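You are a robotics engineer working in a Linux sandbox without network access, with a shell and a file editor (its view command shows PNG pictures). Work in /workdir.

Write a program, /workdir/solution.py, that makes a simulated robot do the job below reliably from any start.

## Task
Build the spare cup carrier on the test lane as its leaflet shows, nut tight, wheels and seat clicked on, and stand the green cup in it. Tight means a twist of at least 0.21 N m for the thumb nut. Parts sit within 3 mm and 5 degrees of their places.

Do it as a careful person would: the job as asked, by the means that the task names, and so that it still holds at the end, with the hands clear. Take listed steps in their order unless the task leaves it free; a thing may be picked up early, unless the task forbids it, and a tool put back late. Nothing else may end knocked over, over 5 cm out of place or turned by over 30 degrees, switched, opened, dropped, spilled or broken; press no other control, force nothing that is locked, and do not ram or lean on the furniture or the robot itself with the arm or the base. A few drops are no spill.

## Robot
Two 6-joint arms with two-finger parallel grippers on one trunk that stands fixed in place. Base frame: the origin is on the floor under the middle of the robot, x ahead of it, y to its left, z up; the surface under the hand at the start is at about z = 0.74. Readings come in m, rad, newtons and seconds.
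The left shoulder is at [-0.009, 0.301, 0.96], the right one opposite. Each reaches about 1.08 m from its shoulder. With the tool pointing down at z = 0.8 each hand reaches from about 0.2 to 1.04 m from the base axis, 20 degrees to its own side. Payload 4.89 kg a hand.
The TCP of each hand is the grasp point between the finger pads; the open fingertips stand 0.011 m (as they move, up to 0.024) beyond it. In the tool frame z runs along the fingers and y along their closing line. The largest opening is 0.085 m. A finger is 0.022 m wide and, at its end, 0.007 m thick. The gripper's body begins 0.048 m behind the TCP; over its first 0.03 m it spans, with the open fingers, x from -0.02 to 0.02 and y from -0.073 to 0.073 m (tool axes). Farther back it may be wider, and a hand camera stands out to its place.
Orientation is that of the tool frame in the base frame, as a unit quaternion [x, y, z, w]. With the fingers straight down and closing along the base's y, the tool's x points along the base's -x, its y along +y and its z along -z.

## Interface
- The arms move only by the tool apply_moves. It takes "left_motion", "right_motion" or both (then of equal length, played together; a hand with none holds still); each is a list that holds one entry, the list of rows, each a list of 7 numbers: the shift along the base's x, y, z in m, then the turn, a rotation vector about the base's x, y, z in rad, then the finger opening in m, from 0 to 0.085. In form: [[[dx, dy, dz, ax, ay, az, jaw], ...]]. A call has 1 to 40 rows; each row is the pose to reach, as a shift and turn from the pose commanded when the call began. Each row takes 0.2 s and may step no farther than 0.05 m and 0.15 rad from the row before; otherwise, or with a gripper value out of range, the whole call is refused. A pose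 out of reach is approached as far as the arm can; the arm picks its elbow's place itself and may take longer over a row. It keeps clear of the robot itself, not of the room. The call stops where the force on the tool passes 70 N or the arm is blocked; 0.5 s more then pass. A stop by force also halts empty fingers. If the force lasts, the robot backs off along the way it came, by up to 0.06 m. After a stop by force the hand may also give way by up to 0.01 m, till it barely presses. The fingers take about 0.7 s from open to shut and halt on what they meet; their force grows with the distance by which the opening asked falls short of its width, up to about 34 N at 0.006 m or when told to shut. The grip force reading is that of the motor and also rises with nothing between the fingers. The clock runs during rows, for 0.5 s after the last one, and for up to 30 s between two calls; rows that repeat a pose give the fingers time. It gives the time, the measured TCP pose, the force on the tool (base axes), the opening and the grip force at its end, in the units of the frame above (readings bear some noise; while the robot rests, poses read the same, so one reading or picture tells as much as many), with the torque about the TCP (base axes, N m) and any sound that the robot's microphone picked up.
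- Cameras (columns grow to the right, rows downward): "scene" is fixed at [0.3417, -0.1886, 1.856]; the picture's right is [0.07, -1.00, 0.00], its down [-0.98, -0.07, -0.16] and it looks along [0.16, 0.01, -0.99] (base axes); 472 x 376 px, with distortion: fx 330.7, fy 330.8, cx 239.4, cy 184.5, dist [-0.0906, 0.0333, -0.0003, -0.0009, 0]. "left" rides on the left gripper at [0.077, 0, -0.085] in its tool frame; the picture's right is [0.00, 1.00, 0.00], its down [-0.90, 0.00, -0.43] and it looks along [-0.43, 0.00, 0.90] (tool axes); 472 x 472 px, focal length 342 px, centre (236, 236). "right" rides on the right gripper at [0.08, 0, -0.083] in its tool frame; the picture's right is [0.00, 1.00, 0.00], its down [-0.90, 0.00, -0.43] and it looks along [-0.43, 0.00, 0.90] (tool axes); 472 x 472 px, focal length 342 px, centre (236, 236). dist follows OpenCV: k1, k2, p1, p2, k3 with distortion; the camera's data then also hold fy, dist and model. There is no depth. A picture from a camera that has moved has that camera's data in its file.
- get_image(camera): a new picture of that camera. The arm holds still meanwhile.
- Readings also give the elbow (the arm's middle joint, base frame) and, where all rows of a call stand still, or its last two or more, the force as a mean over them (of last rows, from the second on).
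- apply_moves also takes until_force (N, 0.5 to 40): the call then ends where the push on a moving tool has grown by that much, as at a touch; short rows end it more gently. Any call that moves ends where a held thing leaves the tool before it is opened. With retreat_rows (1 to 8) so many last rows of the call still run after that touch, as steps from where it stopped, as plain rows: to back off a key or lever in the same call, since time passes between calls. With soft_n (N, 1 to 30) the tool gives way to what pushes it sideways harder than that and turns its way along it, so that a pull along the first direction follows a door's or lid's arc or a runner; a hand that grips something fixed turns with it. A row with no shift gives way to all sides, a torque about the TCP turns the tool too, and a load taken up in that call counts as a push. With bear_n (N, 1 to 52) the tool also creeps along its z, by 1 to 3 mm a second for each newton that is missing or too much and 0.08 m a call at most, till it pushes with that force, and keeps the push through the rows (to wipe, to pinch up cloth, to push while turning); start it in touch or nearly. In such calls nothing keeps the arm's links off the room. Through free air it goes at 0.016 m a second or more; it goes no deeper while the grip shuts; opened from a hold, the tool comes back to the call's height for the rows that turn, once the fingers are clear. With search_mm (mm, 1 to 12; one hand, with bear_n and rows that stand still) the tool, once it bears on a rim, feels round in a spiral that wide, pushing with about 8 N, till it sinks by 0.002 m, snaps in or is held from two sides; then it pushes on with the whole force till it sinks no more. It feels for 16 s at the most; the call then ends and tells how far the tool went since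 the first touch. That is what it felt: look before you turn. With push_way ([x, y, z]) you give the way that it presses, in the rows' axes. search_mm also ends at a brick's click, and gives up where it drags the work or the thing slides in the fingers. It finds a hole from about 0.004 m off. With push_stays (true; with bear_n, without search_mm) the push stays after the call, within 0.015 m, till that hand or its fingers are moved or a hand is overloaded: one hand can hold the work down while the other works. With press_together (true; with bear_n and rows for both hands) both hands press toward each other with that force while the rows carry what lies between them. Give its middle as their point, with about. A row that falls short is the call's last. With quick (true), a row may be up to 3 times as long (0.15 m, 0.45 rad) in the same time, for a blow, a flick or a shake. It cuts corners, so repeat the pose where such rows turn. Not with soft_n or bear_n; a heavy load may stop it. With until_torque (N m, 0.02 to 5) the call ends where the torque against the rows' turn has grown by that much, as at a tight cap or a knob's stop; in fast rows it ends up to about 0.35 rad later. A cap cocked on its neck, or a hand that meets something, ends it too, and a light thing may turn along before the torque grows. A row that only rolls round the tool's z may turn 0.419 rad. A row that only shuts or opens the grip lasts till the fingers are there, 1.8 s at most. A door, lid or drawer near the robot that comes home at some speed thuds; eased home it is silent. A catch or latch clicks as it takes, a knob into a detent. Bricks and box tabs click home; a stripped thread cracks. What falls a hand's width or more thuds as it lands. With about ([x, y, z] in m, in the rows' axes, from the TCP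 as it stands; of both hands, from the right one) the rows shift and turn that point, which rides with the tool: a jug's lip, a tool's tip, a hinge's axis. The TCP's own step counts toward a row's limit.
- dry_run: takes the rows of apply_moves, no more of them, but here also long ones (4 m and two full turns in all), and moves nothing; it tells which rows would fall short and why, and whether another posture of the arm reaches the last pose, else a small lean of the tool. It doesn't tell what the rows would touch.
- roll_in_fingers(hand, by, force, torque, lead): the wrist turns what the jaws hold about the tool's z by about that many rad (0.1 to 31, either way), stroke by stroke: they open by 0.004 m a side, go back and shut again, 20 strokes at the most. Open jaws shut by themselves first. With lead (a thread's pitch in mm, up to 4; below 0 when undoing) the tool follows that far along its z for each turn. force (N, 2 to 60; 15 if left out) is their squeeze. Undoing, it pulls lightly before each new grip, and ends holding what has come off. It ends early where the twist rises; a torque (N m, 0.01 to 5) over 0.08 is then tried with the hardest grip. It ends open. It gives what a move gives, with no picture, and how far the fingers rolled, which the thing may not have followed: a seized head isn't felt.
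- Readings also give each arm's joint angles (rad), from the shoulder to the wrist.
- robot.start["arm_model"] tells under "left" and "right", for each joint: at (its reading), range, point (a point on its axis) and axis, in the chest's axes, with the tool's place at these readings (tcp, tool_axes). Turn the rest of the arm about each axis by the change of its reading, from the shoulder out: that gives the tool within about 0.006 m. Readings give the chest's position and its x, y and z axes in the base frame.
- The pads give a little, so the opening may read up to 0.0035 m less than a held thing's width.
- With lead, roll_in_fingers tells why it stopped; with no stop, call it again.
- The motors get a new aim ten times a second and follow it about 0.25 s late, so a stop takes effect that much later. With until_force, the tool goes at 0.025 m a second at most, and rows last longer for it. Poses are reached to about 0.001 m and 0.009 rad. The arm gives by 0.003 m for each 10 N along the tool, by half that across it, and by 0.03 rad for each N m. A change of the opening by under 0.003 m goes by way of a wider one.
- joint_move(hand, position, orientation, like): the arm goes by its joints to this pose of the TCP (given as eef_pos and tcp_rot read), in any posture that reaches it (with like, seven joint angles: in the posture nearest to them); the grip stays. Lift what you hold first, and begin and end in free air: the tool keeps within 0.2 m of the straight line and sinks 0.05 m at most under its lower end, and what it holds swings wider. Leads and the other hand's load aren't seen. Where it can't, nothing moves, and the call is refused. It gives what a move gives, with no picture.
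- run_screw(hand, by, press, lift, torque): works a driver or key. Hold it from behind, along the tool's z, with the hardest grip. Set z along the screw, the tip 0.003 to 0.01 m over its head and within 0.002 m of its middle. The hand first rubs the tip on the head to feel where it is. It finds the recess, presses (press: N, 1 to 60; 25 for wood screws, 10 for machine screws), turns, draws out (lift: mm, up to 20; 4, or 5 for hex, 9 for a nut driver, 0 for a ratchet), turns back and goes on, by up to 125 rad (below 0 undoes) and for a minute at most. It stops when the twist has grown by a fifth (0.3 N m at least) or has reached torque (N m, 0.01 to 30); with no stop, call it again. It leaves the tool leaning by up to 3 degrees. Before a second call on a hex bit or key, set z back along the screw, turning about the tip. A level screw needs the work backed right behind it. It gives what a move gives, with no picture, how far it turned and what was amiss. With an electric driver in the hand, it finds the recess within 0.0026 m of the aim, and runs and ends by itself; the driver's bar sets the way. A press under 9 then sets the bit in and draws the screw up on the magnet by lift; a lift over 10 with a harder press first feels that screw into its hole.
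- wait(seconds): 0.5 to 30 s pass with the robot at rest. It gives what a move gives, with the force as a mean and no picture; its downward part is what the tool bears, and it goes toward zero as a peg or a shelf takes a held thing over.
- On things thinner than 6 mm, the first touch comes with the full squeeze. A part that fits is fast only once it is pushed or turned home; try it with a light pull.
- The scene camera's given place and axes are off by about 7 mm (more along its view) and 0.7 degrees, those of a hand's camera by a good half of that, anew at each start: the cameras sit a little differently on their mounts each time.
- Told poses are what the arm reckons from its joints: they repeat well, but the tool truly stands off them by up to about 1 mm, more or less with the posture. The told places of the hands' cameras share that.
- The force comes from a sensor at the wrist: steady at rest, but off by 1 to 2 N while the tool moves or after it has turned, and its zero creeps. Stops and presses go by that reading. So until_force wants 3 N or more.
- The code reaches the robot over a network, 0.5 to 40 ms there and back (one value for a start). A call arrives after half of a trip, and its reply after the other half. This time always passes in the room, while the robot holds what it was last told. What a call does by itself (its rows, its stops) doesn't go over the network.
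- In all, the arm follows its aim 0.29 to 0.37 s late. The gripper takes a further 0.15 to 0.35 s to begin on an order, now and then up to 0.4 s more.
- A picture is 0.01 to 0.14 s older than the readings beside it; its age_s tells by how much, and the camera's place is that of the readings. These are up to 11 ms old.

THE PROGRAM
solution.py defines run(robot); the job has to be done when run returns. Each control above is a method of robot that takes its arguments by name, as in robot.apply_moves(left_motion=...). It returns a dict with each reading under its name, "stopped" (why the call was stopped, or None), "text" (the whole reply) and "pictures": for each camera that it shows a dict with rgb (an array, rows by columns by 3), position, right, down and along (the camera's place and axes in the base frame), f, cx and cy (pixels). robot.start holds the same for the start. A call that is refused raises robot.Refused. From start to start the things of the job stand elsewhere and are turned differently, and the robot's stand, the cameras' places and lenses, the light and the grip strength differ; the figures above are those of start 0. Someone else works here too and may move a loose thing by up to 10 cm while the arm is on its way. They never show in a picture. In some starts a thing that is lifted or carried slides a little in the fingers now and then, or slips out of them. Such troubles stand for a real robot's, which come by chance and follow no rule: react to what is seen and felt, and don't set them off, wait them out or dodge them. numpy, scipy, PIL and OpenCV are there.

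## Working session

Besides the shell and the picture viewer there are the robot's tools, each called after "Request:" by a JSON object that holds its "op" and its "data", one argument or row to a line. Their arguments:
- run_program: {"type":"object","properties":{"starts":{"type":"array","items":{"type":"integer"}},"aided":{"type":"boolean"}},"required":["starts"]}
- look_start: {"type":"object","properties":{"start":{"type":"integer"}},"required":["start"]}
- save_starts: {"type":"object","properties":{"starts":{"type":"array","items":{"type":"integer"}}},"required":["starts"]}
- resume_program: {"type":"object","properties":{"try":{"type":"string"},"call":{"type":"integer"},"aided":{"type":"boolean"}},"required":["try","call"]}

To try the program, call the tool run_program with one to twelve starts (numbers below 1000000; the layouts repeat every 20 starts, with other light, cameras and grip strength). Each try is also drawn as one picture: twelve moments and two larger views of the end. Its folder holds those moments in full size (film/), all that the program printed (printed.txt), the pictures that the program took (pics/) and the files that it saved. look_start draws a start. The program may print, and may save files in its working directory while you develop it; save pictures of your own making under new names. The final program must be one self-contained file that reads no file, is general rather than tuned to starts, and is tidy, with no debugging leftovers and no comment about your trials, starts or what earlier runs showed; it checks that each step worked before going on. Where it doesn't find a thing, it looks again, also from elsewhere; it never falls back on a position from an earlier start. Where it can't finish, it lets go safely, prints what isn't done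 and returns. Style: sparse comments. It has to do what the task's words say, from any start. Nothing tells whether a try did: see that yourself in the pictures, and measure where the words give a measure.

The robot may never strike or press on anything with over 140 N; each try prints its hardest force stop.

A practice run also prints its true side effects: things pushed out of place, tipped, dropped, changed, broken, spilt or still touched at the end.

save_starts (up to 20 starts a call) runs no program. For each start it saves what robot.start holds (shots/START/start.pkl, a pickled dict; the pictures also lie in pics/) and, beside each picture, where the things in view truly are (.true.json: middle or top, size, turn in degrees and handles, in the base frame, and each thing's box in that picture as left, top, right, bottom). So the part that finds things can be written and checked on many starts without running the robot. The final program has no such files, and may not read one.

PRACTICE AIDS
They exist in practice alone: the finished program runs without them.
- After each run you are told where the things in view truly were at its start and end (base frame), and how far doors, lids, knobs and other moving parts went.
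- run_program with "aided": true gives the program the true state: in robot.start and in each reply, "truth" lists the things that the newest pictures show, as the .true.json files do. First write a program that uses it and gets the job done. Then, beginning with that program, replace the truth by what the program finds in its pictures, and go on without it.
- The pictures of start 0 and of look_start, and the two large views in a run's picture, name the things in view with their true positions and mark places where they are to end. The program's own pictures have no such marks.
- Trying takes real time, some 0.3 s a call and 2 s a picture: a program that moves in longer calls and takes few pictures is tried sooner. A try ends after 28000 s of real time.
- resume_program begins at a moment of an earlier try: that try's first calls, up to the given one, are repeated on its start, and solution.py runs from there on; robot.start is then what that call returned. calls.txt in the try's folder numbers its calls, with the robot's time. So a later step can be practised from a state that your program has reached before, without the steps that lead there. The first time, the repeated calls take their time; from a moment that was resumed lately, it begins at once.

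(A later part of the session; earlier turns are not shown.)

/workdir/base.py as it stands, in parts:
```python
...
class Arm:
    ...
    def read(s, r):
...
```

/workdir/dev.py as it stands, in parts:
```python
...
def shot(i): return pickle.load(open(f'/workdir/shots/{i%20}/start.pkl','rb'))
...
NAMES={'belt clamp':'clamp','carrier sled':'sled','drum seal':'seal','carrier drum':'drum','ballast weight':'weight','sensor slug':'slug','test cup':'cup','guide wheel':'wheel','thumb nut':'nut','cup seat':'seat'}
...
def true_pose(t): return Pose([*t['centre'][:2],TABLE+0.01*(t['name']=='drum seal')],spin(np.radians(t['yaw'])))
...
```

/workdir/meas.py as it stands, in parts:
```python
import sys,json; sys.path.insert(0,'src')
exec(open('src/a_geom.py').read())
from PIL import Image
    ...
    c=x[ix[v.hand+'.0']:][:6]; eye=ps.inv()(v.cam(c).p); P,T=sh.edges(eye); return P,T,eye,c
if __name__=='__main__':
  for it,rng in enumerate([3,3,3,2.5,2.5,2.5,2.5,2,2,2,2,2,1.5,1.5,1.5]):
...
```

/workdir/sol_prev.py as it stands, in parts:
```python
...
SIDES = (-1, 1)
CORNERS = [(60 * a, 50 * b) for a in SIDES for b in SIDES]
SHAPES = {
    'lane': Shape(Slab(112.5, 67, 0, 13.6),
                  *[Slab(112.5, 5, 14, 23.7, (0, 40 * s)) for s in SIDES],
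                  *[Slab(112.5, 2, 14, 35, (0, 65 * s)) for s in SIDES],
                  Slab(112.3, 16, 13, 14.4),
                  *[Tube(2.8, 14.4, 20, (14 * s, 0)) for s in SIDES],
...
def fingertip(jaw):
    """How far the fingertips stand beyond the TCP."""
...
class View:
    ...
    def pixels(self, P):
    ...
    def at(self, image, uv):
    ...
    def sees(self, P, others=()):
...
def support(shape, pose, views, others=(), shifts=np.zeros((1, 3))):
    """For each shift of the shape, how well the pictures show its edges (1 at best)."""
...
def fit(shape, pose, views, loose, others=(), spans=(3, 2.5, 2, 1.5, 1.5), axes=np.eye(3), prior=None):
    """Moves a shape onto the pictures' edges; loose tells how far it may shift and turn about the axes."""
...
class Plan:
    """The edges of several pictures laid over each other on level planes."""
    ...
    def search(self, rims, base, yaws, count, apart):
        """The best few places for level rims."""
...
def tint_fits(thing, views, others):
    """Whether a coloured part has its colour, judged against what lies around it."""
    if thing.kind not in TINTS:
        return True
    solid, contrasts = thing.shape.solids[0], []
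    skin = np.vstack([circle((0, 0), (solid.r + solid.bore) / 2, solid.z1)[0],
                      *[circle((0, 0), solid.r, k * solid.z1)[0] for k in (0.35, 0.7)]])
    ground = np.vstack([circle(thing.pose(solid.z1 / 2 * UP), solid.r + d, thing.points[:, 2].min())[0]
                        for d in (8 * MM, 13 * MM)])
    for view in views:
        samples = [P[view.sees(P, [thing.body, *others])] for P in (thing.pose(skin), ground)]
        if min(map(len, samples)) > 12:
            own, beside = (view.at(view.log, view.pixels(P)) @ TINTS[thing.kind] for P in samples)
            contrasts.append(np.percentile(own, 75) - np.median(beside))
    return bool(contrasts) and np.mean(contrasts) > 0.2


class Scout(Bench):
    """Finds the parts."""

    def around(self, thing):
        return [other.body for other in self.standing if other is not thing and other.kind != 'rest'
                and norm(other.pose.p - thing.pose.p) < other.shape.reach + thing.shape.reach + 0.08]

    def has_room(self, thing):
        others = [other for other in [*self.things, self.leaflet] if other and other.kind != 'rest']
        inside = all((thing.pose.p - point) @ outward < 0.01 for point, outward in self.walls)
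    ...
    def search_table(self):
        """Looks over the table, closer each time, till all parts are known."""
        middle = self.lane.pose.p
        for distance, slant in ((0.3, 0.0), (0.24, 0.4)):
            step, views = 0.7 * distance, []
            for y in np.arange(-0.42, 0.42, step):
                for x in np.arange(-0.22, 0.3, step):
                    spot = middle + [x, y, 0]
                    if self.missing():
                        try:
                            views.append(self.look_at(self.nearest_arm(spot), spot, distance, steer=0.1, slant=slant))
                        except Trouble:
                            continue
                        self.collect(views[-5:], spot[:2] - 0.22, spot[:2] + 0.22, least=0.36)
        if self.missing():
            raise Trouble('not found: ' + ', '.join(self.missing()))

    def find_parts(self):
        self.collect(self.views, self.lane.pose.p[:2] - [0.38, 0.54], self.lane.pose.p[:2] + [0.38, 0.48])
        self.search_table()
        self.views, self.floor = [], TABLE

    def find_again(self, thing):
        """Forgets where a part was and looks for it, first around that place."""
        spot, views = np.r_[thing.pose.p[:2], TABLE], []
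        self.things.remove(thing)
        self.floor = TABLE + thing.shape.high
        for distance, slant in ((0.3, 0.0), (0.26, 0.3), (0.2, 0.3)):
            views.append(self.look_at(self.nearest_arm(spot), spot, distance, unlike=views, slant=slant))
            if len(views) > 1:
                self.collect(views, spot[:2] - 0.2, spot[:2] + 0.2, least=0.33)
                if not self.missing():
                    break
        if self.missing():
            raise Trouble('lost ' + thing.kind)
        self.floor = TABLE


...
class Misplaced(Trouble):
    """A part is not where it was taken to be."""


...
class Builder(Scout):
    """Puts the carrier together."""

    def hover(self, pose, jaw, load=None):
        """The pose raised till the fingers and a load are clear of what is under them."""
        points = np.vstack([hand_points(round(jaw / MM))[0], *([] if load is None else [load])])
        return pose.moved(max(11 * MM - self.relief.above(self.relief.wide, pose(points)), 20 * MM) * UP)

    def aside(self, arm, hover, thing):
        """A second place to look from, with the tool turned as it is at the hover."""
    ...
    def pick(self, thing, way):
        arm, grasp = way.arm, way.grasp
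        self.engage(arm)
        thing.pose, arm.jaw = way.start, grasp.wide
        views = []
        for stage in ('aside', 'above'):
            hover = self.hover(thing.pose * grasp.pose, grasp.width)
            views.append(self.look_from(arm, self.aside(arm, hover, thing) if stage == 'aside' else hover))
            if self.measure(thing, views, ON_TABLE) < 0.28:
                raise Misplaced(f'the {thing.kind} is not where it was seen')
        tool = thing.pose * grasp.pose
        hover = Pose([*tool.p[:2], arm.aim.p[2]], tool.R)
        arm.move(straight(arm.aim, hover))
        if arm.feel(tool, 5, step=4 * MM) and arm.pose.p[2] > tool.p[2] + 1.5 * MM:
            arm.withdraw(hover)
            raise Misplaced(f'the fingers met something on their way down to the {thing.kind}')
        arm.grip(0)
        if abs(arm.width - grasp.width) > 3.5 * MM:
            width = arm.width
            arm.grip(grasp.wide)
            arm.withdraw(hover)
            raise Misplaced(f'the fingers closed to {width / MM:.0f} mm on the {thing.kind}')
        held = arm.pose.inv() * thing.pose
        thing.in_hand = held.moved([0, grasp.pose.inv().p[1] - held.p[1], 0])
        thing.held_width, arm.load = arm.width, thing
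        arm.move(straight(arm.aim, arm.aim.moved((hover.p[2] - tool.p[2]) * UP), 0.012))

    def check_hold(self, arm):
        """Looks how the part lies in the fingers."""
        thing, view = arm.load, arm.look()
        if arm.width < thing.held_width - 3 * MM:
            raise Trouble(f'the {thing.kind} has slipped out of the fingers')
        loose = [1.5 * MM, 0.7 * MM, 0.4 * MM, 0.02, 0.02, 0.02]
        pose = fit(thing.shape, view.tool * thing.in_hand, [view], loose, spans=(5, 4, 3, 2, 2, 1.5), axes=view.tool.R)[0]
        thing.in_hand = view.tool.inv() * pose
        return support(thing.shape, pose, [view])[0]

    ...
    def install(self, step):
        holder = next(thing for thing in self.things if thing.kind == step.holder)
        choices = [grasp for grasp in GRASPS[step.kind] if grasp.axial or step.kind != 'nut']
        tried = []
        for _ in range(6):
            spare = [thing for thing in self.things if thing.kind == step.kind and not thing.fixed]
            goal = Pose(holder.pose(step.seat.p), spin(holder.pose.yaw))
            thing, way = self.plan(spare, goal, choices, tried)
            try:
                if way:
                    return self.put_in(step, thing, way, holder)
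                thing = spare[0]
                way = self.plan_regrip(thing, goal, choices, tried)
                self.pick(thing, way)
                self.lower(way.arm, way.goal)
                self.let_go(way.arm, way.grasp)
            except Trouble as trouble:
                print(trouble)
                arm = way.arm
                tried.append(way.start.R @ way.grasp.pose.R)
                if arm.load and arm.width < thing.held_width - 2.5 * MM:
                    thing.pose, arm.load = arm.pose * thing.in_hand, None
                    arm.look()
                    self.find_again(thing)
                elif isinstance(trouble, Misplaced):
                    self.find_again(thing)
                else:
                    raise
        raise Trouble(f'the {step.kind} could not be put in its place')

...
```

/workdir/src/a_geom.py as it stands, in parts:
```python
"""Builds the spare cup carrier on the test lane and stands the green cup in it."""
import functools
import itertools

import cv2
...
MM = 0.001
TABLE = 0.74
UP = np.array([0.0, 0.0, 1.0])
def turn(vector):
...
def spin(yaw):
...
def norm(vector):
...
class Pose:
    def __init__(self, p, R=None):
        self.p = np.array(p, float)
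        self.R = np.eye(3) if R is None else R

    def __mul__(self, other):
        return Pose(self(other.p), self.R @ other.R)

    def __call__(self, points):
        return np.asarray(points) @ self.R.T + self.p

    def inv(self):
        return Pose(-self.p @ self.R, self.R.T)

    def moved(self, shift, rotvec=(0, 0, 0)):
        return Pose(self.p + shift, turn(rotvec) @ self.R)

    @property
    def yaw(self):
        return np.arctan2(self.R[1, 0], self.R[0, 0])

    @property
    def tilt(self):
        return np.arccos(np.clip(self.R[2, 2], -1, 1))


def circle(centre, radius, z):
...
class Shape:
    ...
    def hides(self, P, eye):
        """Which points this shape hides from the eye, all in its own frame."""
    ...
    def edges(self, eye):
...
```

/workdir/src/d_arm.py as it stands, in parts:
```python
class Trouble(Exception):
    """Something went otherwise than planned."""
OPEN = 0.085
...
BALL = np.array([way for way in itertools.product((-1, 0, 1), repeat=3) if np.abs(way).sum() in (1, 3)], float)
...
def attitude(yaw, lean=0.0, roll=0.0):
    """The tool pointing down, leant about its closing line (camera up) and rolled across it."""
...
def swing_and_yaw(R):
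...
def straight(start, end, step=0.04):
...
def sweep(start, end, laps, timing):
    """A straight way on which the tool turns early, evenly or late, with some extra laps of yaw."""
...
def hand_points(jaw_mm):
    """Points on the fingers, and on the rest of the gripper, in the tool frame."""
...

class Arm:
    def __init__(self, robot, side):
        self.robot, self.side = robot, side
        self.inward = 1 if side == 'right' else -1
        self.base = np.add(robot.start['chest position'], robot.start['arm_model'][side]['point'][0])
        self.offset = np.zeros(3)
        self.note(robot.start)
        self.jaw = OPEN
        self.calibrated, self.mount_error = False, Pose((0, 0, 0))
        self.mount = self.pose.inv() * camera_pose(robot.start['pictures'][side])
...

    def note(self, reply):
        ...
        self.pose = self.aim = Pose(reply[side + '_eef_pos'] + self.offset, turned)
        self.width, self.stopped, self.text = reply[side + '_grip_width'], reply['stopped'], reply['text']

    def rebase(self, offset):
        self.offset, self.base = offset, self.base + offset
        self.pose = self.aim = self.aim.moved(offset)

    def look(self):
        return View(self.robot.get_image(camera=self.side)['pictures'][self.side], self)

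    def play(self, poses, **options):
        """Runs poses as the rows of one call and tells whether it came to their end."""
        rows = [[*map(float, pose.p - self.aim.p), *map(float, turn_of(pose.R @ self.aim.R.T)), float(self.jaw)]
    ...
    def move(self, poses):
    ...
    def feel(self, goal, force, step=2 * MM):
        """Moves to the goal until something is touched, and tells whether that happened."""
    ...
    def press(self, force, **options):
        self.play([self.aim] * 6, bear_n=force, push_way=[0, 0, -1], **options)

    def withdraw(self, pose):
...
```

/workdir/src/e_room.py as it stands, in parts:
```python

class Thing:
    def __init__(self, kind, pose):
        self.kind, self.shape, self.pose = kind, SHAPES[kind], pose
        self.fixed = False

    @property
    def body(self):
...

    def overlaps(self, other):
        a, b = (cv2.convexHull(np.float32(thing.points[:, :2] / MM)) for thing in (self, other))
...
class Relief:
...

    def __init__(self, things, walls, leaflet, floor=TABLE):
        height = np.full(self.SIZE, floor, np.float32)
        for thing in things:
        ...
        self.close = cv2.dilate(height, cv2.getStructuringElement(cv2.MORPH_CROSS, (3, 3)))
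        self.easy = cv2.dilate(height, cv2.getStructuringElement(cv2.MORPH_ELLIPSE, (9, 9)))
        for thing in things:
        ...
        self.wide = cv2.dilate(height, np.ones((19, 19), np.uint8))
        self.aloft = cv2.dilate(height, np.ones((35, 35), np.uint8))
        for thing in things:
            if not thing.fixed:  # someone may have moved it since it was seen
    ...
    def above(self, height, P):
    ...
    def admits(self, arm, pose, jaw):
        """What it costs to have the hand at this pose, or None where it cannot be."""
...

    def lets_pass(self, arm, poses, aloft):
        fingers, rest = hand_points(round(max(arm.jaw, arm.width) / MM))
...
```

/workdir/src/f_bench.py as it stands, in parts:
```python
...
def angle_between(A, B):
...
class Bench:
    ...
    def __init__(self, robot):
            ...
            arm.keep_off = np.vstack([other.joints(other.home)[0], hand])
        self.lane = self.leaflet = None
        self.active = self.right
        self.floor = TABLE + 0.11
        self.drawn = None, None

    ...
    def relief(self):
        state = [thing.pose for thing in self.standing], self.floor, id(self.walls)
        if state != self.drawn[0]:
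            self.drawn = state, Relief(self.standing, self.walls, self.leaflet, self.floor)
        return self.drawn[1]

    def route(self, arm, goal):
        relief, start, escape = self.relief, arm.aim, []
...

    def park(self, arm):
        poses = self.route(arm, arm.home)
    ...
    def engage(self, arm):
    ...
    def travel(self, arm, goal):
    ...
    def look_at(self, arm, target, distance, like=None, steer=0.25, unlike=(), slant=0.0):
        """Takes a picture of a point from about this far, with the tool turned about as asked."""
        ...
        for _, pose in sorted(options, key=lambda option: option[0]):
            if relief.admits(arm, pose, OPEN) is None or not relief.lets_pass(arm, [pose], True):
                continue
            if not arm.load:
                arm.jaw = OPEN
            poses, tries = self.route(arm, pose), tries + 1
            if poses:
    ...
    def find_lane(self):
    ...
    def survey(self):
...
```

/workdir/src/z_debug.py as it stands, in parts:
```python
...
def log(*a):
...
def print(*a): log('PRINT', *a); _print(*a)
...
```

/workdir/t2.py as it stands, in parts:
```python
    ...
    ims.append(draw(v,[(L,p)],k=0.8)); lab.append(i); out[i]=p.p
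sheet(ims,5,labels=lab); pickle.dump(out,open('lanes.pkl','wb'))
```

```bash
cd /workdir; for s in 1 2 3 6 7 8; do echo == $s; grep -E "STEP|hold|feel|PRESS|heard|TRUTH|PRINT|lower" runs/016_start$s/log.txt | sed -E 's/^\[([0-9]+)[^]]*\]/\1/' | tr -s ' ' | grep -v STEP | sed -E 's/rot \[[^]]*\]//; s/ tilt 0//' | cut -c1-330; done | head -150
```

```text
== 1
67 hold clamp 0.67 d [-0.02 -1.07 0.29]  w 25.9/25.9 true in tool [ 0.2 2.4 -1. ]
69 feel True d [ -0.15 0.04 -12.53]  true in tool [ 0.5 2.5 -1.2]
70 PRESS (12,) {'search_mm': 4} d [-0.09 -1.19 7. ]  true in tool [ 0.6 1.8 -2.2] [2.4 4.8 5.3] ['the right tool went since the first touch: [0.0, 0.0001, -0.0002]']
70 lower gap -1.5 free [2.4 4.8 5.3]
92 hold sled 0.45 d [-0.09 -0.71 -0.16]  w 15.9/15.9 true in tool [ 1. -1.7 -0.2]
94 feel True d [-0.35 0.66 -7.86]  true in tool [ 1.3 -1.8 -0.6]
94 lower gap 0.9 touch [-0.4 0.5 0.5]
114 hold wheel 0.44 d [ 0.01 -0.53 1.25]  w 21.5/21.5 true in tool [ 0.2 -0.7 -1.9]
116 !! heard: snap
116 feel True d [-0.28 0.22 -5.6 ]  true in tool [ 0.6 -0.8 -2.6]
116 lower gap -1.4 touch [ 0.3 0.1 -0.3]
136 hold wheel 0.49 d [ 0. -0.5 0.9]  w 21.8/21.8 true in tool [-0.1 -1.4 -1.1]
138 feel True d [ -0.12 0.04 -18.7 ]  true in tool [-0.2 -0.6 -1. ]
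139 !! heard: snap
139 PRESS (12,) {'search_mm': 4} d [-0.41 -1.23 11.6 ]  true in tool [-0.2 -0.6 -0.6] tilt 2 [-0.2 -0.8 1. ] ['the right tool went since the first touch: [0.0009, -0.001, -0.0115]', 'heard: snap', 'stopped in row 6 (right hand): it sank and bears again, or is held from two sides; the commanded pose is now the measured one']
139 lower gap 0.1 touch [-0.2 -0.8 1. ]
143 TRUTH wheel [634. -80. 779.] off [2.8 1.2 2. ] in tool [796. -63. 860.]
159 hold wheel 0.53 d [ 0.01 -0.4 1.39]  w 21.5/21.5 true in tool [ 0.2 -1.6 -1.4]
161 feel True d [ -0.32 0.76 -16.61]  true in tool [ 0.4 -2.1 -1.9]
162 !! heard: snap
162 PRESS (12,) {'search_mm': 4} d [-0.11 -0.82 10.9 ]  true in tool [ 0.5 -1.3 -1.8] [-0.8 0.1 1. ] ['the right tool went since the first touch: [0.0002, 0.0002, -0.0008]', 'heard: snap', 'stopped in row 6 (right hand): it sank and bears again, or is held from two sides; the commanded pose is now the measured one']
162 lower gap -1.3 touch [-0.8 0.1 1. ]
173 TRUTH seat [ 825. -261. 754.] off [ 2.1 -17. -0.2] in tool [ 723. -196. 824.]
175 TRUTH seat [ 828. -274. 754.] off [ 5.1 -30. -0.2] in tool [ 771. -503. 838.]
183 hold wheel 0.59 d [ 0.01 -0.46 0.84]  w 21.1/21.1 true in tool [ 0.8 3. -0.8]
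185 feel True d [ 11.23 -0.3 -13.77]  true in tool [ 0.4 2.7 -0.8]
186 !! heard: snap
186 PRESS (12,) {'search_mm': 4} d [-8.68 0.46 8.5 ]  true in tool [ 1.1 2.7 -1.6] [0.2 0.6 0.8] ['the right tool went since the first touch: [-0.0014, 0.0002, -0.0113]', 'heard: snap', 'stopped in row 6 (right hand): it sank and bears again, or is held from two sides; the commanded pose is now the measured one']
186 lower gap -1.3 touch [0.2 0.6 0.8]
190 TRUTH wheel [634. -79. 779.] off [2.8 2.2 2. ] in tool [ 666. -164. 861.]
190 TRUTH wheel [ 630. -199. 779.] off [-1.8 2. 2.1] in tool [ 666. -164. 861.]
190 TRUTH wheel [ 730. -203. 779.] off [-1.5 -2.3 1.9] in tool [ 666. -164. 861.]
== 2
68 hold clamp 0.50 d [-0.04 -0.29 -1.13]  w 26.0/26.0 true in tool [-0.1 -1.4 -0.6]
70 feel True d [ 0.2 0.11 -7.05]  true in tool [-0. -1.9 -0.6]
70 lower gap 0.0 touch [ 0. -0.5 0.5]
90 hold sled 0.25 d [-0.32 0.18 -0.35]  w 15.5/15.5 true in tool [-0. -1.9 -0.6]
92 feel True d [ 1.5 0.12 -8.81]  true in tool [-0.5 -1.4 -0.1]
92 lower gap 1.9 touch [ 0.2 -0.1 0.6]
112 hold wheel 0.57 d [ 0. -0.32 -0.46]  w 21.5/21.5 true in tool [-1. 0. -0.1]
114 !! heard: snap
114 feel True d [-0.01 0.22 -7.65]  true in tool [-1.2 -0. -0.5]
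114 lower gap 0.6 touch [-0.1 -0.5 0.7]
134 hold wheel 0.53 d [-0.01 -0.22 -0. ]  w 21.5/21.5 true in tool [ 0.1 0. -1.1]
136 !! heard: snap
136 feel True d [ 0.24 0.04 -5.57]  true in tool [-0.4 -0.2 -1.7]
136 lower gap -1.4 touch [0.5 0. 0.6]
157 hold wheel 0.58 d [-0.04 0.03 -1.57]  w 21.3/21.3 true in tool [ 1.8 -0.2 0.8]
159 feel True d [ 2.71 -0.03 -18.86]  true in tool [ 1.8 -0.7 0.9]
160 !! heard: snap
160 PRESS (12,) {'search_mm': 4} d [-1.73 0.71 11.27]  true in tool [ 1.7 -1.4 0.5] [-1.2 -0.7 2.1] ['the right tool went since the first touch: [-0.0004, -0.0006, -0.0112]', 'heard: snap', 'stopped in row 6 (right hand): it sank and bears again, or is held from two sides; the commanded pose is now the measured one']
160 lower gap 0.7 touch [-1.2 -0.7 2.1]
181 hold wheel 0.46 d [-0.01 -0.25 0.07]  w 22.0/22.0 true in tool [-0.6 -0.1 -0.7]
183 !! heard: snap
183 feel True d [ 0.26 0.11 -6.14]  true in tool [-0.5 -0.1 -1. ]
183 lower gap -0.9 touch [1.1 0. 1.5]
== 3
67 hold clamp 0.68 d [ 0. -0.4 -0.4]  w 25.9/25.9 true in tool [ 0.8 -0.9 -1.7] tilt 1
69 feel True d [-0.79 0.38 -5.8 ]  true in tool [ 1.1 -0.7 -2. ]
69 lower gap -1.2 touch [-0.6 3.1 1.5]
89 hold sled 0.42 d [-0.53 -0.49 -0.87]  w 16.0/16.0 true in tool [-1.1 0.3 -0.2]
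91 feel True d [ 0.42 -0.08 -8.79]  true in tool [-1.2 0.1 0.2]
91 lower gap 1.8 touch [ 0.2 0.5 -0.8]
111 hold wheel 0.53 d [0.01 0.01 1.3 ]  w 21.1/21.1 true in tool [ 0.4 -0.9 -2.3]
113 !! heard: snap
113 feel True d [-0.31 0.33 -5.29]  true in tool [ 0. -0.7 -2.5]
113 lower gap -1.7 touch [-0.8 0.1 0.2]
133 hold wheel 0.57 d [ 0.02 -0.1 1.25]  w 22.1/22.1 true in tool [ 0.8 -0.5 -2.8]
135 !! heard: snap
135 feel True d [-0.07 0.06 -6.05]  true in tool [ 0.4 -0.4 -2.3] tilt 1
135 lower gap -1.0 touch [ 0.3 -0.2 1.4]
155 hold wheel 0.47 d [-0.02 -0.39 -0.62]  w 21.8/21.8 true in tool [ 0.6 -0.9 -0.3] tilt 1
157 !! heard: snap
157 feel True d [ 1.96 0.72 -6.76]  true in tool [ 1. -1.4 -0.1] tilt 1
157 lower gap 0.0 touch [0.2 0.6 1.3]
161 TRUTH wheel [732. -80. 779.] off [-1.3 0.3 3.1] in tool [ 632. -131. 863.]
177 hold wheel 0.58 d [-0.01 -0.3 -0.33]  w 22.1/22.1 true in tool [ 1. -1.3 0. ]
179 feel True d [ 8.62 -0.06 -16.66]  true in tool [ 0.4 -1.3 0.3]
180 !! heard: snap
180 PRESS (12,) {'search_mm': 4} d [-6.65 1.42 9.79]  true in tool [ 0.7 -1.4 -0.4] [ 0.3 -0.3 1.4] ['the right tool went since the first touch: [-0.0011, 0.0013, -0.0117]', 'heard: snap', 'stopped in row 6 (right hand): it sank and bears again, or is held from two sides; the commanded pose is now the measured one']
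180 lower gap -0.1 touch [ 0.3 -0.3 1.4]
184 TRUTH wheel [631. -82. 779.] off [-1.4 -1.5 2.6] in tool [ 751. -128. 863.]
184 TRUTH wheel [731. -79. 779.] off [-2.3 1.3 3.1] in tool [ 751. -128. 863.]
== 6
58 TRUTH clamp [ 646. -386. 761.] off [33.9 28.8 1.2] in tool [ 676. -399. 841.]
58 PRINT the clamp is not where it was seen
60 TRUTH clamp unknown [ 678. -358. 761.] off in tool [ 647. -400. 937.]
77 hold clamp 0.49 d [-0.02 -0.64 1.37]  w 25.9/25.9 true in tool [ 0.1 0. -2.9]
79 feel True d [-0.23 0.25 -3.49]  true in tool [ 0.4 -0.1 -3.7]
79 lower gap -3.5 touch [0. 0.7 0.4]
99 hold sled 0.57 d [-0.34 -0.54 -0.51]  w 15.9/15.9 true in tool [-0.5 -1. -0.7]
101 feel True d [-0.39 0.53 -7.57]  true in tool [-0.9 -0.9 -0.4]
101 lower gap 0.6 touch [-0.4 -0.6 0.6]
121 hold wheel 0.53 d [-0.01 -0.23 -0.01]  w 21.6/21.6 true in tool [ 0.2 -0.9 -1.1]
123 !! heard: snap
123 feel True d [-0.07 -0.38 -6.11]  true in tool [ 0.5 -0.5 -1.4]
123 lower gap -0.9 touch [ 0. -0.1 1. ]
143 hold wheel 0.52 d [ 0.01 -0.26 0.74]  w 21.6/21.6 true in tool [ 1.4 -0.6 -1.3]
145 !! heard: snap
145 feel True d [-0.01 0.31 -5.84]  true in tool [ 1.4 -0.7 -2.4]
145 lower gap -1.2 touch [-0.5 -0.5 0.8]
165 hold wheel 0.64 d [-0. -0.39 0.28]  w 21.9/21.9 true in tool [ 0.5 -1. -1.6]
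167 !! heard: snap
167 feel True d [-0.04 0.31 -5.95]  true in tool [ 0.5 -0.5 -1.9]
167 lower gap -1.1 touch [0. 0.1 0.2]
187 hold wheel 0.55 d [-0.01 -0.47 -0.41]  w 21.9/21.9 true in tool [ 0.5 0.8 -0. ]
189 !! heard: snap
189 feel True d [ 1.68 0.21 -7.56]  true in tool [ 0.2 0.6 -0.5]
189 lower gap 0.7 touch [-0.2 0.8 1.1]
== 7
66 hold clamp 0.72 d [-0.1 -0.1 -0.47]  w 26.0/26.0 true in tool [ 1. -1.5 -0.8]
68 feel True d [-0.58 0.24 -5.92]  true in tool [ 1. -0.6 -1.3]
68 lower gap -1.1 touch [-1. 0.7 1.1]
88 hold sled 0.58 d [ 0.14 -0.13 -0.09]  w 16.0/16.0 true in tool [ 0.1 -0.9 -0.9]
90 feel True d [-0.45 -0. -7.73]  true in tool [-0.4 -0.4 -0.4]
90 lower gap 0.7 touch [-0.4 0.4 1.3]
110 hold wheel 0.54 d [-0.01 -0.21 0.19]  w 22.0/22.0 true in tool [-0.1 -0.5 -0.9]
112 !! heard: snap
112 feel True d [-0.1 0.2 -6.5]  true in tool [ 0.1 -1.4 -1.5]
112 lower gap -0.5 touch [-0.6 0.4 0.5]
132 hold wheel 0.57 d [-0.03 0.24 -1.17]  w 21.3/21.5 true in tool [ 0.9 -1.7 -1.2] tilt 1
134 feel True d [ 0.24 0.19 -7.75]  true in tool [ 0.1 -1.5 -1.4]
134 lower gap 0.8 touch [-0.6 0.1 1. ]
154 hold wheel 0.56 d [-0.01 -0.25 0.16]  w 22.0/22.0 true in tool [-0.2 -0.4 -0.8]
156 !! heard: snap
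156 feel True d [-0.05 0.33 -6.23]  true in tool [-0.3 -1.3 -1. ]
156 lower gap -0.8 touch [-0.1 -0.5 0.9]
176 hold wheel 0.56 d [-0.01 0.22 0.13]  w 21.5/21.5 true in tool [-0.8 -1. -0. ]
178 feel True d [ 0.05 0.52 -18.9 ]  true in tool [-0.1 -1.1 -0.9]
179 !! heard: snap
179 PRESS (12,) {'search_mm': 4} d [ 0.44 0.17 11. ]  true in tool [-0.4 -1.4 -0.9] [-0.2 0.2 0.6] ['the right tool went since the first touch: [-0.0001, 0.0005, -0.0007]', 'heard: snap', 'stopped in row 6 (right hand): it sank and bears again, or is held from two sides; the commanded pose is now the measured one']
179 lower gap 0.9 touch [-0.2 0.2 0.6]
== 8
67 hold clamp 0.74 d [-0.03 -0.31 -0.31]  w 25.9/25.9 true in tool [-0. 1.1 -1.1]
69 feel True d [ 0.17 -0.88 -5.92]  true in tool [ 0.7 0.6 -1.5]
69 lower gap -1.1 touch [0.6 0. 0.6]
89 TRUTH sled held [732. -90. 815.] off [ 0.2 -0.6 -5.4] in tool [-0.2 -0.6 5.4]
89 hold sled 0.26 d [-0.04 -0.13 1.56]  w 16.0/16.0 true in tool [ 0.2 -0.4 3.9]
91 feel True d [ -0.56 -0.06 -12.82]  true in tool [ 0.8 -1. 4.5]
92 PRESS (12,) {'search_mm': 4} d [0.83 0.01 1.69]  true in tool [ 1.1 -0.8 2.8] [ 6.7 -1.1 7.8] ['the right tool went since the first touch: [-0.0009, 0.0, -0.0016]']
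92 lower gap 4.1 free [ 6.7 -1.1 7.8]
114 hold wheel 0.65 d [-0.01 0.08 0.07]  w 22.0/22.0 true in tool [-0.3 -0.7 -0.1]
116 feel True d [ -0.14 0.67 -17.57]  true in tool [-0.5 -0.9 -0.3] tilt 5
117 !! heard: snap
117 PRESS (12,) {'search_mm': 4} d [ 0.03 -2.24 13.3 ]  true in tool [ 0. -0.7 -0.6] tilt 5 [-1.5 -0.1 1.3] ['the right tool went since the first touch: [-0.0001, -0.0021, -0.013]', 'heard: snap', 'stopped in row 6 (right hand): it sank and bears again, or is held from two sides; the commanded pose is now the measured one']
117 lower gap -2.7 touch [-1.5 -0.1 1.3]
137 hold wheel 0.57 d [0. 0.1 0.55]  w 21.6/21.6 true in tool [ 0.2 -0.4 -0.9]
139 !! heard: snap
139 feel True d [ 0.14 -0.02 -5.82]  true in tool [ 0.5 -0.6 -1. ]
```

```bash
cd /workdir && cat > t21.py <<'EOF'
import re,glob,collections
S=collections.defaultdict(list)
for d in ['013_start0','014_start1','014_start3','014_start5','014_start6']+[x.split('/')[-1] for x in glob.glob('runs/016*')]:
    phase=None
    for l in open('runs/'+d+'/log.txt'):
        if 'STEP' in l: phase='holder'; step=l.split()[-1]
        if '] pick' in l: phase='pick'
        if 'lower gap' in l: phase='after'
        m=re.search(r'measure (\w+) (\d) (\S+) d \[(.*?)\] rot \[(.*?)\] lane \[(.*?)\]',l)
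        if m: S[phase+(m[2] if phase=='pick' else ''),step].append((float(m[3]),float(m[6].split()[2])))
for k in sorted(S):
    v=sorted(S[k]); print(k,len(v),'score',' '.join(f'{a:.2f}' for a,_ in v[:6]),'.. %.2f'%v[-1][0],'| z %.1f..%.1f'%(min(z for _,z in v),max(z for _,z in v)) if k[0]!='pick1' else '')
EOF
python3 t21.py; sed -n 69,71p runs/016_start1/calls.txt; sed -n 91,93p runs/016_start8/calls.txt; sed -n 138,139p runs/016_start1/calls.txt; grep -A3 "lower gap 4.1" runs/016_start8/log.txt | cut -c1-200; grep -h "roll " runs/014_start6/log.txt | cut -c1-250
```

```text
('after', 'clamp') 11 score 0.34 0.42 0.42 0.54 0.61 0.63 .. 0.68 | z 12.1..19.1
('after', 'cup') 2 score 0.45 0.66 .. 0.66 | z 81.4..81.8
('after', 'drum') 5 score 0.51 0.56 0.60 0.61 0.61 .. 0.61 | z 35.8..35.9
('after', 'nut') 6 score 0.33 0.40 0.42 0.42 0.51 0.51 .. 0.51 | z 25.4..55.8
('after', 'seal') 5 score 0.55 0.62 0.69 0.75 0.78 .. 0.78 | z 29.9..31.2
('after', 'seat') 2 score 0.43 0.61 .. 0.61 | z 68.3..68.3
('after', 'sled') 11 score 0.36 0.46 0.49 0.50 0.52 0.53 .. 0.60 | z 23.4..25.6
('after', 'slug') 6 score 0.38 0.38 0.44 0.47 0.48 0.55 .. 0.55 | z 39.1..40.5
('after', 'weight') 9 score 0.51 0.58 0.58 0.59 0.60 0.61 .. 0.72 | z 39.1..40.6
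('after', 'wheel') 44 score 0.06 0.13 0.16 0.17 0.20 0.22 .. 0.69 | z 28.9..42.8
('holder', 'clamp') 11 score 0.65 0.70 0.71 0.72 0.72 0.72 .. 0.76 | z 0.0..0.0
('holder', 'cup') 2 score 0.38 0.50 .. 0.50 | z 68.2..68.9
('holder', 'drum') 5 score 0.47 0.56 0.58 0.59 0.63 .. 0.63 | z 24.3..25.1
('holder', 'nut') 4 score 0.50 0.56 0.62 0.66 .. 0.66 | z 24.3..25.2
('holder', 'seal') 5 score 0.39 0.40 0.45 0.53 0.63 .. 0.63 | z 23.8..25.1
('holder', 'seat') 2 score 0.55 0.64 .. 0.64 | z 35.3..35.5
('holder', 'sled') 11 score 0.33 0.55 0.58 0.63 0.65 0.67 .. 0.73 | z 12.6..17.2
('holder', 'slug') 8 score 0.35 0.53 0.56 0.57 0.60 0.61 .. 0.67 | z 35.4..35.9
('holder', 'weight') 9 score 0.49 0.51 0.55 0.55 0.56 0.57 .. 0.64 | z 12.5..17.2
('holder', 'wheel') 44 score 0.32 0.37 0.43 0.44 0.44 0.45 .. 0.60 | z 23.1..25.3
('pick1', 'clamp') 12 score 0.14 0.46 0.47 0.51 0.54 0.56 .. 0.80 
('pick1', 'cup') 2 score 0.39 0.75 .. 0.75 
('pick1', 'drum') 5 score 0.48 0.67 0.67 0.72 0.75 .. 0.75 
('pick1', 'nut') 6 score 0.48 0.58 0.70 0.72 0.83 0.86 .. 0.86 
('pick1', 'seal') 5 score 0.56 0.59 0.65 0.71 0.74 .. 0.74 
('pick1', 'seat') 2 score 0.55 0.68 .. 0.68 
('pick1', 'sled') 11 score 0.50 0.53 0.55 0.55 0.57 0.60 .. 0.71 
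('pick1', 'slug') 8 score 0.41 0.43 0.50 0.53 0.67 0.70 .. 0.89 
('pick1', 'weight') 9 score 0.47 0.62 0.68 0.72 0.73 0.73 .. 0.81 
('pick1', 'wheel') 50 score 0.41 0.44 0.45 0.50 0.51 0.53 .. 0.83 
('pick2', 'clamp') 12 score 0.60 0.62 0.64 0.68 0.69 0.69 .. 0.75 | z -2.8..0.0
('pick2', 'cup') 2 score 0.32 0.69 .. 0.69 | z 0.4..3.9
('pick2', 'drum') 5 score 0.50 0.53 0.64 0.66 0.69 .. 0.69 | z -1.4..0.2
('pick2', 'nut') 6 score 0.24 0.41 0.50 0.53 0.58 0.58 .. 0.58 | z -1.9..-0.1
('pick2', 'seal') 5 score 0.64 0.69 0.69 0.71 0.75 .. 0.75 | z 8.1..9.6
('pick2', 'seat') 2 score 0.46 0.67 .. 0.67 | z -0.3..0.5
('pick2', 'sled') 11 score 0.42 0.48 0.54 0.56 0.58 0.59 .. 0.64 | z -2.0..0.3
('pick2', 'slug') 6 score 0.30 0.57 0.58 0.58 0.60 0.67 .. 0.67 | z -1.7..0.3
('pick2', 'weight') 9 score 0.31 0.55 0.60 0.65 0.67 0.69 .. 0.72 | z -2.5..1.0
('pick2', 'wheel') 56 score 0.05 0.28 0.32 0.33 0.35 0.36 .. 0.74 | z -1.9..24.8
69 161.8 s apply_moves
70 179.8 s apply_moves
71 181.9 s apply_moves
91 190.1 s apply_moves
92 207.3 s apply_moves
93 209.8 s apply_moves
138 269.0 s apply_moves
139 271.9 s apply_moves
[92 p38 207s]   lower gap 4.1 free [ 6.7 -1.1  7.8]
[94 p38 211s]    short 4 d [-3.24  0.5  -4.55] rot [-0.06  0.39  0.07] [730. -89. 844.] [0.28 0.74 0.   1.34 2.1  1.58 0.2 ] ["right joints allow a turn about the tool's z of: [2.793, -3.142]"]
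[95 p38 212s]    short 3 d [-3.34  0.5  -4.25] rot [-0.06  0.39  0.07] [730. -89. 844.] [0.28 0.74 0.   1.34 2.1  1.58 0.2 ] ["right joints allow a turn about the tool's z of: [2.793, -3.142]"]
[100 p40 216s]   measure sled 2 0.36 d [-0.22 -0.04 -1.52] rot [ 0.05 -0.01 -0.5 ] lane [-0.18  0.93 25.58] 3.2
[260 p93 501s]    roll 18.326 0.8263 None
[261 p93 565s]    roll 15.708 0.8252 None
[262 p93 603s]    roll 4.381 0.8237 the twist at the wrist rose to the torque asked for
```

```bash
cd /workdir && cp -r src src_016 && python3 - <<'EOF'
def sub(path, a, b):
    s = open(path).read(); assert s.count(a) == 1, (path, a, s.count(a)); open(path, 'w').write(s.replace(a, b))
sub('src/a_geom.py', 'import functools\n', 'import functools\nimport heapq\n')
sub('src/a_geom.py', '''    @property
    def yaw(self):''', '''    def spun(self, yaw):
        return Pose(self.p, self.R @ spin(yaw))

    def at_height(self, z):
        return Pose([*self.p[:2], z], self.R)

    @property
    def yaw(self):''')

sub('src/d_arm.py', '''class Arm:
    def __init__''', '''def hand_outline(jaw, load=None):
    """A few points on the fingers and on what they hold, in the tool frame."""
    fingers, rest = hand_points(round(jaw / MM))
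    return np.vstack([fingers[::9], rest[:21], *([] if load is None else [load[::3]])])


class Arm:
    def __init__''')
sub('src/d_arm.py', '''        self.offset = np.zeros(3)
''', '''        self.offset, self.snaps = np.zeros(3), 0
''')
sub('src/d_arm.py', '''reply['stopped'], reply['text']
''', '''reply['stopped'], reply['text']
        self.snaps += any(line.startswith('heard') and 'snap' in line for line in self.text.splitlines())

    @property
    def holds(self):
        return self.load is not None and self.width > self.load.held_width - 2.5 * MM

    @property
    def outline(self):
        return hand_outline(max(self.jaw, self.width), self.load and self.load.in_hand(self.load.shape.points))
''')
sub('src/d_arm.py', '''        self.play([self.aim] * 6, bear_n=force, push_way=[0, 0, -1], **options)
''', '''        """Pushes straight down and ends barely touching."""
        if self.play([self.aim] * 8, bear_n=force, push_way=[0, 0, -1], **options):
            self.feel(self.aim.moved(-6 * MM * UP), 3, step=MM)

    def screw(self, angle, pitch, **options):
        self.note(self.robot.roll_in_fingers(hand=self.side, by=angle, lead=np.sign(angle) * pitch, **options))
        self.jaw = self.width
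''')

sub('src/e_room.py', '''        self.fixed = False

''', '''        self.fixed = self.askew = False
        self.in_hand = self.held_width = None

    @property
    def toppled(self):
        return self.pose.tilt > TOPPLED

''')
sub('src/e_room.py', '''class Thing:''', '''TOPPLED = 0.7


class Thing:''')
sub('src/e_room.py', '''    def overlaps(self, other):''', '''    def gaps(self, other):
        return other.shape.gap(other.pose.inv()(self.points))

    def overlaps(self, other):''')
s = open('src/e_room.py').read()
s = s[:s.index('    def lets_pass')] + '''    def lets_pass(self, arm, poses, hand=None):
        """Whether the arm is free at these poses and, if the hand's outline is given, that is above everything."""
        rest, last = hand_points(round(OPEN / MM))[1], None
        for pose in poses:
            joints = arm.joints(pose)
            if joints is None or (last is not None and abs(joints[1] - last) > 1):
                return False
            last = joints[1]
            if self.above(self.easy, np.vstack([*(joints[0][:, None] + 0.05 * BALL), pose(rest)])) < 0:
                return False
            if hand is not None and (self.above(self.aloft, pose(hand)) < 12 * MM
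                                     or self.above(self.aloft, pose(rest)) < 5 * MM):
                return False
        return True

    def way(self, arm, start, goal, hand):
        """Poses that lead up, over everything and down to the goal, or None."""
        lowest = min(start.p[2], goal.p[2])
        for level in np.arange(lowest, max(start.p[2], goal.p[2], 1.0) + 0.02, 0.015):
            a, b = (pose.at_height(max(level, pose.p[2])) for pose in (start, goal))
            if not (self.lets_pass(arm, [a], hand) and self.lets_pass(arm, [b], hand)):
                continue
            up = straight(start, a, 0.025) if a.p[2] > start.p[2] else []
            down = straight(b, goal, 0.025) if b.p[2] > goal.p[2] else []
            if not (self.lets_pass(arm, [*up, a]) and self.lets_pass(arm, [b, *down])):
                break
            for timing, laps in itertools.product((0, -1, 1), (0, -1, 1)):
                over = sweep(a, b, laps, timing)
                if len(over) < 110 and self.lets_pass(arm, [a, *over], hand):
                    return up + over + down
        return None
'''
s = s.replace('''        self.aloft = cv2.dilate(height, np.ones((35, 35), np.uint8))
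''', '''        walled = height > 2
        self.aloft = np.maximum(cv2.dilate(np.where(walled, 0, height), np.ones((35, 35), np.uint8)), self.easy)
''')
open('src/e_room.py', 'w').write(s)

s = open('src/f_bench.py').read()
a, b = s.index('    def route('), s.index('    def park(')
s = s[:a] + '''    def route(self, arm, goal, start=None, hand=None):
        relief, start, escape = self.relief, start or arm.aim, []
        hand = arm.outline if hand is None else hand
        while len(escape) < 4 and not relief.lets_pass(arm, [start]):
            start = start.moved([-0.005, 0.012 * arm.inward, 0.012])
            escape.append(start)
        poses = relief.way(arm, start, goal, hand)
        for yaw in (0, -1.5, 1.5):
            if poses is None:
                stop = Pose(arm.base + [0.42, 0.24 * arm.inward, 0.02], attitude(yaw))
                second = relief.way(arm, stop, goal, hand)
                first = second and relief.way(arm, start, stop, hand)
                poses = first + second if first else None
        return poses and escape + poses

''' + s[b:]
s = s.replace("relief.lets_pass(arm, [pose], True)", "relief.lets_pass(arm, [pose], hand_outline(OPEN))")
s = s.replace('''            if not arm.load:
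                arm.jaw = OPEN
''', '''            arm.jaw = OPEN
''')
open('src/f_bench.py', 'w').write(s)
EOF
cat > src/g_scout.py <<'EOF'


LARGE = {'cup': 1, 'drum': 1, 'sled': 1, 'seat': 1, 'seal': 1, 'clamp': 1}
SMALL = {'nut': 1, 'weight': 2, 'wheel': 4, 'slug': 2}
TINTS = {'nut': (0.6, 0, -0.6), 'wheel': (-1.2, 0, 1.2), 'slug': (0.8, -0.8, 0)}
LYING_TILTS = {'nut': [90], 'weight': [90], 'wheel': [90], 'slug': [90], 'clamp': [90, 104], 'cup': [82]}
LEVEL = [3 * MM, 3 * MM, 0.7 * MM, 0.002, 0.002, 0.05]
ASKEW = [3 * MM, 3 * MM, 3 * MM, 0.08, 0.08, 0.08]
REST_HEIGHT = 9.7 * MM


def tint_fits(thing, views, others):
    """Whether a coloured part has its colour, judged against what lies around it."""
    if thing.kind not in TINTS:
        return True
    solid, contrasts = thing.shape.solids[0], []
    skin = np.vstack([circle((0, 0), (solid.r + solid.bore) / 2, solid.z1)[0],
                      *[circle((0, 0), solid.r, k * solid.z1)[0] for k in (0.35, 0.7)]])
    ground = np.vstack([circle(thing.pose(solid.z1 / 2 * UP), solid.r + d, thing.points[:, 2].min())[0]
                        for d in (8 * MM, 13 * MM)])
    for view in views:
        samples = [P[view.sees(P, [thing.body, *others])] for P in (thing.pose(skin), ground)]
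        if min(map(len, samples)) > 12:
            own, beside = (view.at(view.log, view.pixels(P)) @ TINTS[thing.kind] for P in samples)
            contrasts.append(np.percentile(own, 75) - np.median(beside))
    return bool(contrasts) and np.mean(contrasts) > 0.2


class Stance:
    """One way for a part to rest on a level surface, with the level edges that it shows from above."""

    def __init__(self, kind, tilt=0):
        shape = SHAPES[kind]
        self.kind, self.pose = kind, Pose((0, 0, 0))
        self.rims, self.span = shape.tops, np.pi * (kind in ('sled', 'clamp'))
        if tilt:
            R = turn([np.radians(tilt), 0, 0])
            self.pose = Pose([0, shape.high / 2, -(shape.points @ R[2]).min()], R)
            eye = self.pose.inv()(10 * UP)
            P, along = shape.edges(eye)
            shown = ~shape.hides(P, eye) & (np.abs(along @ R[2]) < 0.8)
            P, along = self.pose(P[shown]), along[shown] @ R.T * [1, 1, 0]
            P[:, 2] = np.round(P[:, 2] / (5 * MM)) * 5 * MM
            along /= norm(along)[:, None]
            self.rims = [(P[P[:, 2] == z], along[P[:, 2] == z]) for z in np.unique(P[:, 2])]
            self.span = np.pi if kind in SMALL else 2 * np.pi
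        elif not self.span:
            self.rims = [rim for rim in shape.tops if norm(rim[0][:, :2].mean(axis=0)) < MM]


class Scout(Bench):
    """Finds the parts."""

    def around(self, thing):
        return [other.body for other in self.standing if other is not thing and other.kind != 'rest'
                and norm(other.pose.p - thing.pose.p) < other.shape.reach + thing.shape.reach + 0.08]

    def has_room(self, thing):
        """Whether a part could be where it seems to be, on the table or on top of other things."""
        others = [other for other in [*self.things, self.leaflet] if other and other.kind != 'rest']
        if any((thing.pose.p - point) @ outward > 0.01 for point, outward in self.walls):
            return False
        below = [other for other in others if thing.overlaps(other)]
        if not (below and thing.askew):
            return not below
        inside = [(gaps < -2.5 * MM).mean() for other in below for gaps in (thing.gaps(other), other.gaps(thing))]
        twin = any(other.kind in SMALL and norm(other.points.mean(axis=0) - thing.points.mean(axis=0)) < 0.012
                   for other in below)
        return max(inside) < 0.04 and not twin and min(thing.gaps(other).min() for other in below) < 4 * MM

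    def guesses(self, stance, plan, base, stray):
        reach = max(norm(P[:, :2]).max() for P, _ in stance.rims)
        yaws = np.arange(0, stance.span + 1e-6, 1.6 * plan.cell / reach)
        for score, place in plan.search(stance.rims, base, yaws, 60, 0.015):
            thing = Thing(stance.kind, place * stance.pose)
            thing.askew = stray and (base > TABLE or thing.kind in LARGE)
            if thing.askew:
                core = thing.points - 0.3 * (thing.points - thing.points.mean(axis=0)) * [1, 1, 0]
                rests = -(8 if thing.kind in SMALL else 20) * MM < self.relief.above(self.relief.close, core) < 8 * MM
            if score > 0.18 and (rests if thing.askew else self.has_room(thing)):
                yield thing

    def confirm(self, thing, views):
        """Fits a guessed part to the pictures and tells how well they show it."""
        shape, pose, others = thing.shape, thing.pose, self.around(thing)
        views = [view for view in views if view.sees(thing.points[::5]).mean() > 0.3]
        views = sorted(views, key=lambda view: -view.sees(thing.points[::5], others).mean()
                       / (0.3 + norm(view.pose.p - pose.p)))[:6]
        if thing.kind == 'drum':
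            pose = max((pose.spun(yaw) for yaw in np.radians(np.arange(0, 180, 3))),
                       key=lambda turned: support(shape, turned, views[:3])[0])
        spans = (6, 5, 4, 4, 3, 2, 2, 1.5) if thing.askew else (4, 3, 2, 2, 1.5)
        thing.pose = fit(shape, pose, views, ASKEW if thing.askew else LEVEL, others, spans)[0]
        score = support(shape, thing.pose, views, others)[0] * tint_fits(thing, views, others)
        if not thing.askew:
            thing.pose = thing.pose.at_height(pose.p[2])
        return score

    def missing(self):
        return {kind: lack for kind, count in {**LARGE, **SMALL}.items()
                if (lack := count - sum(thing.kind == kind for thing in self.things))}

    def collect(self, views, low, high, least=0.27, stray=False):
        """Adds the missing parts that the pictures show in an area; stray ones may lie anyhow, on anything."""
        for kinds, cell in ((LARGE, 2.2 * MM), (SMALL, 1.25 * MM)):
            lacking = {kind: lack for kind, lack in self.missing().items() if kind in kinds}
            plan, found = lacking and Plan(views, low, high, cell), []
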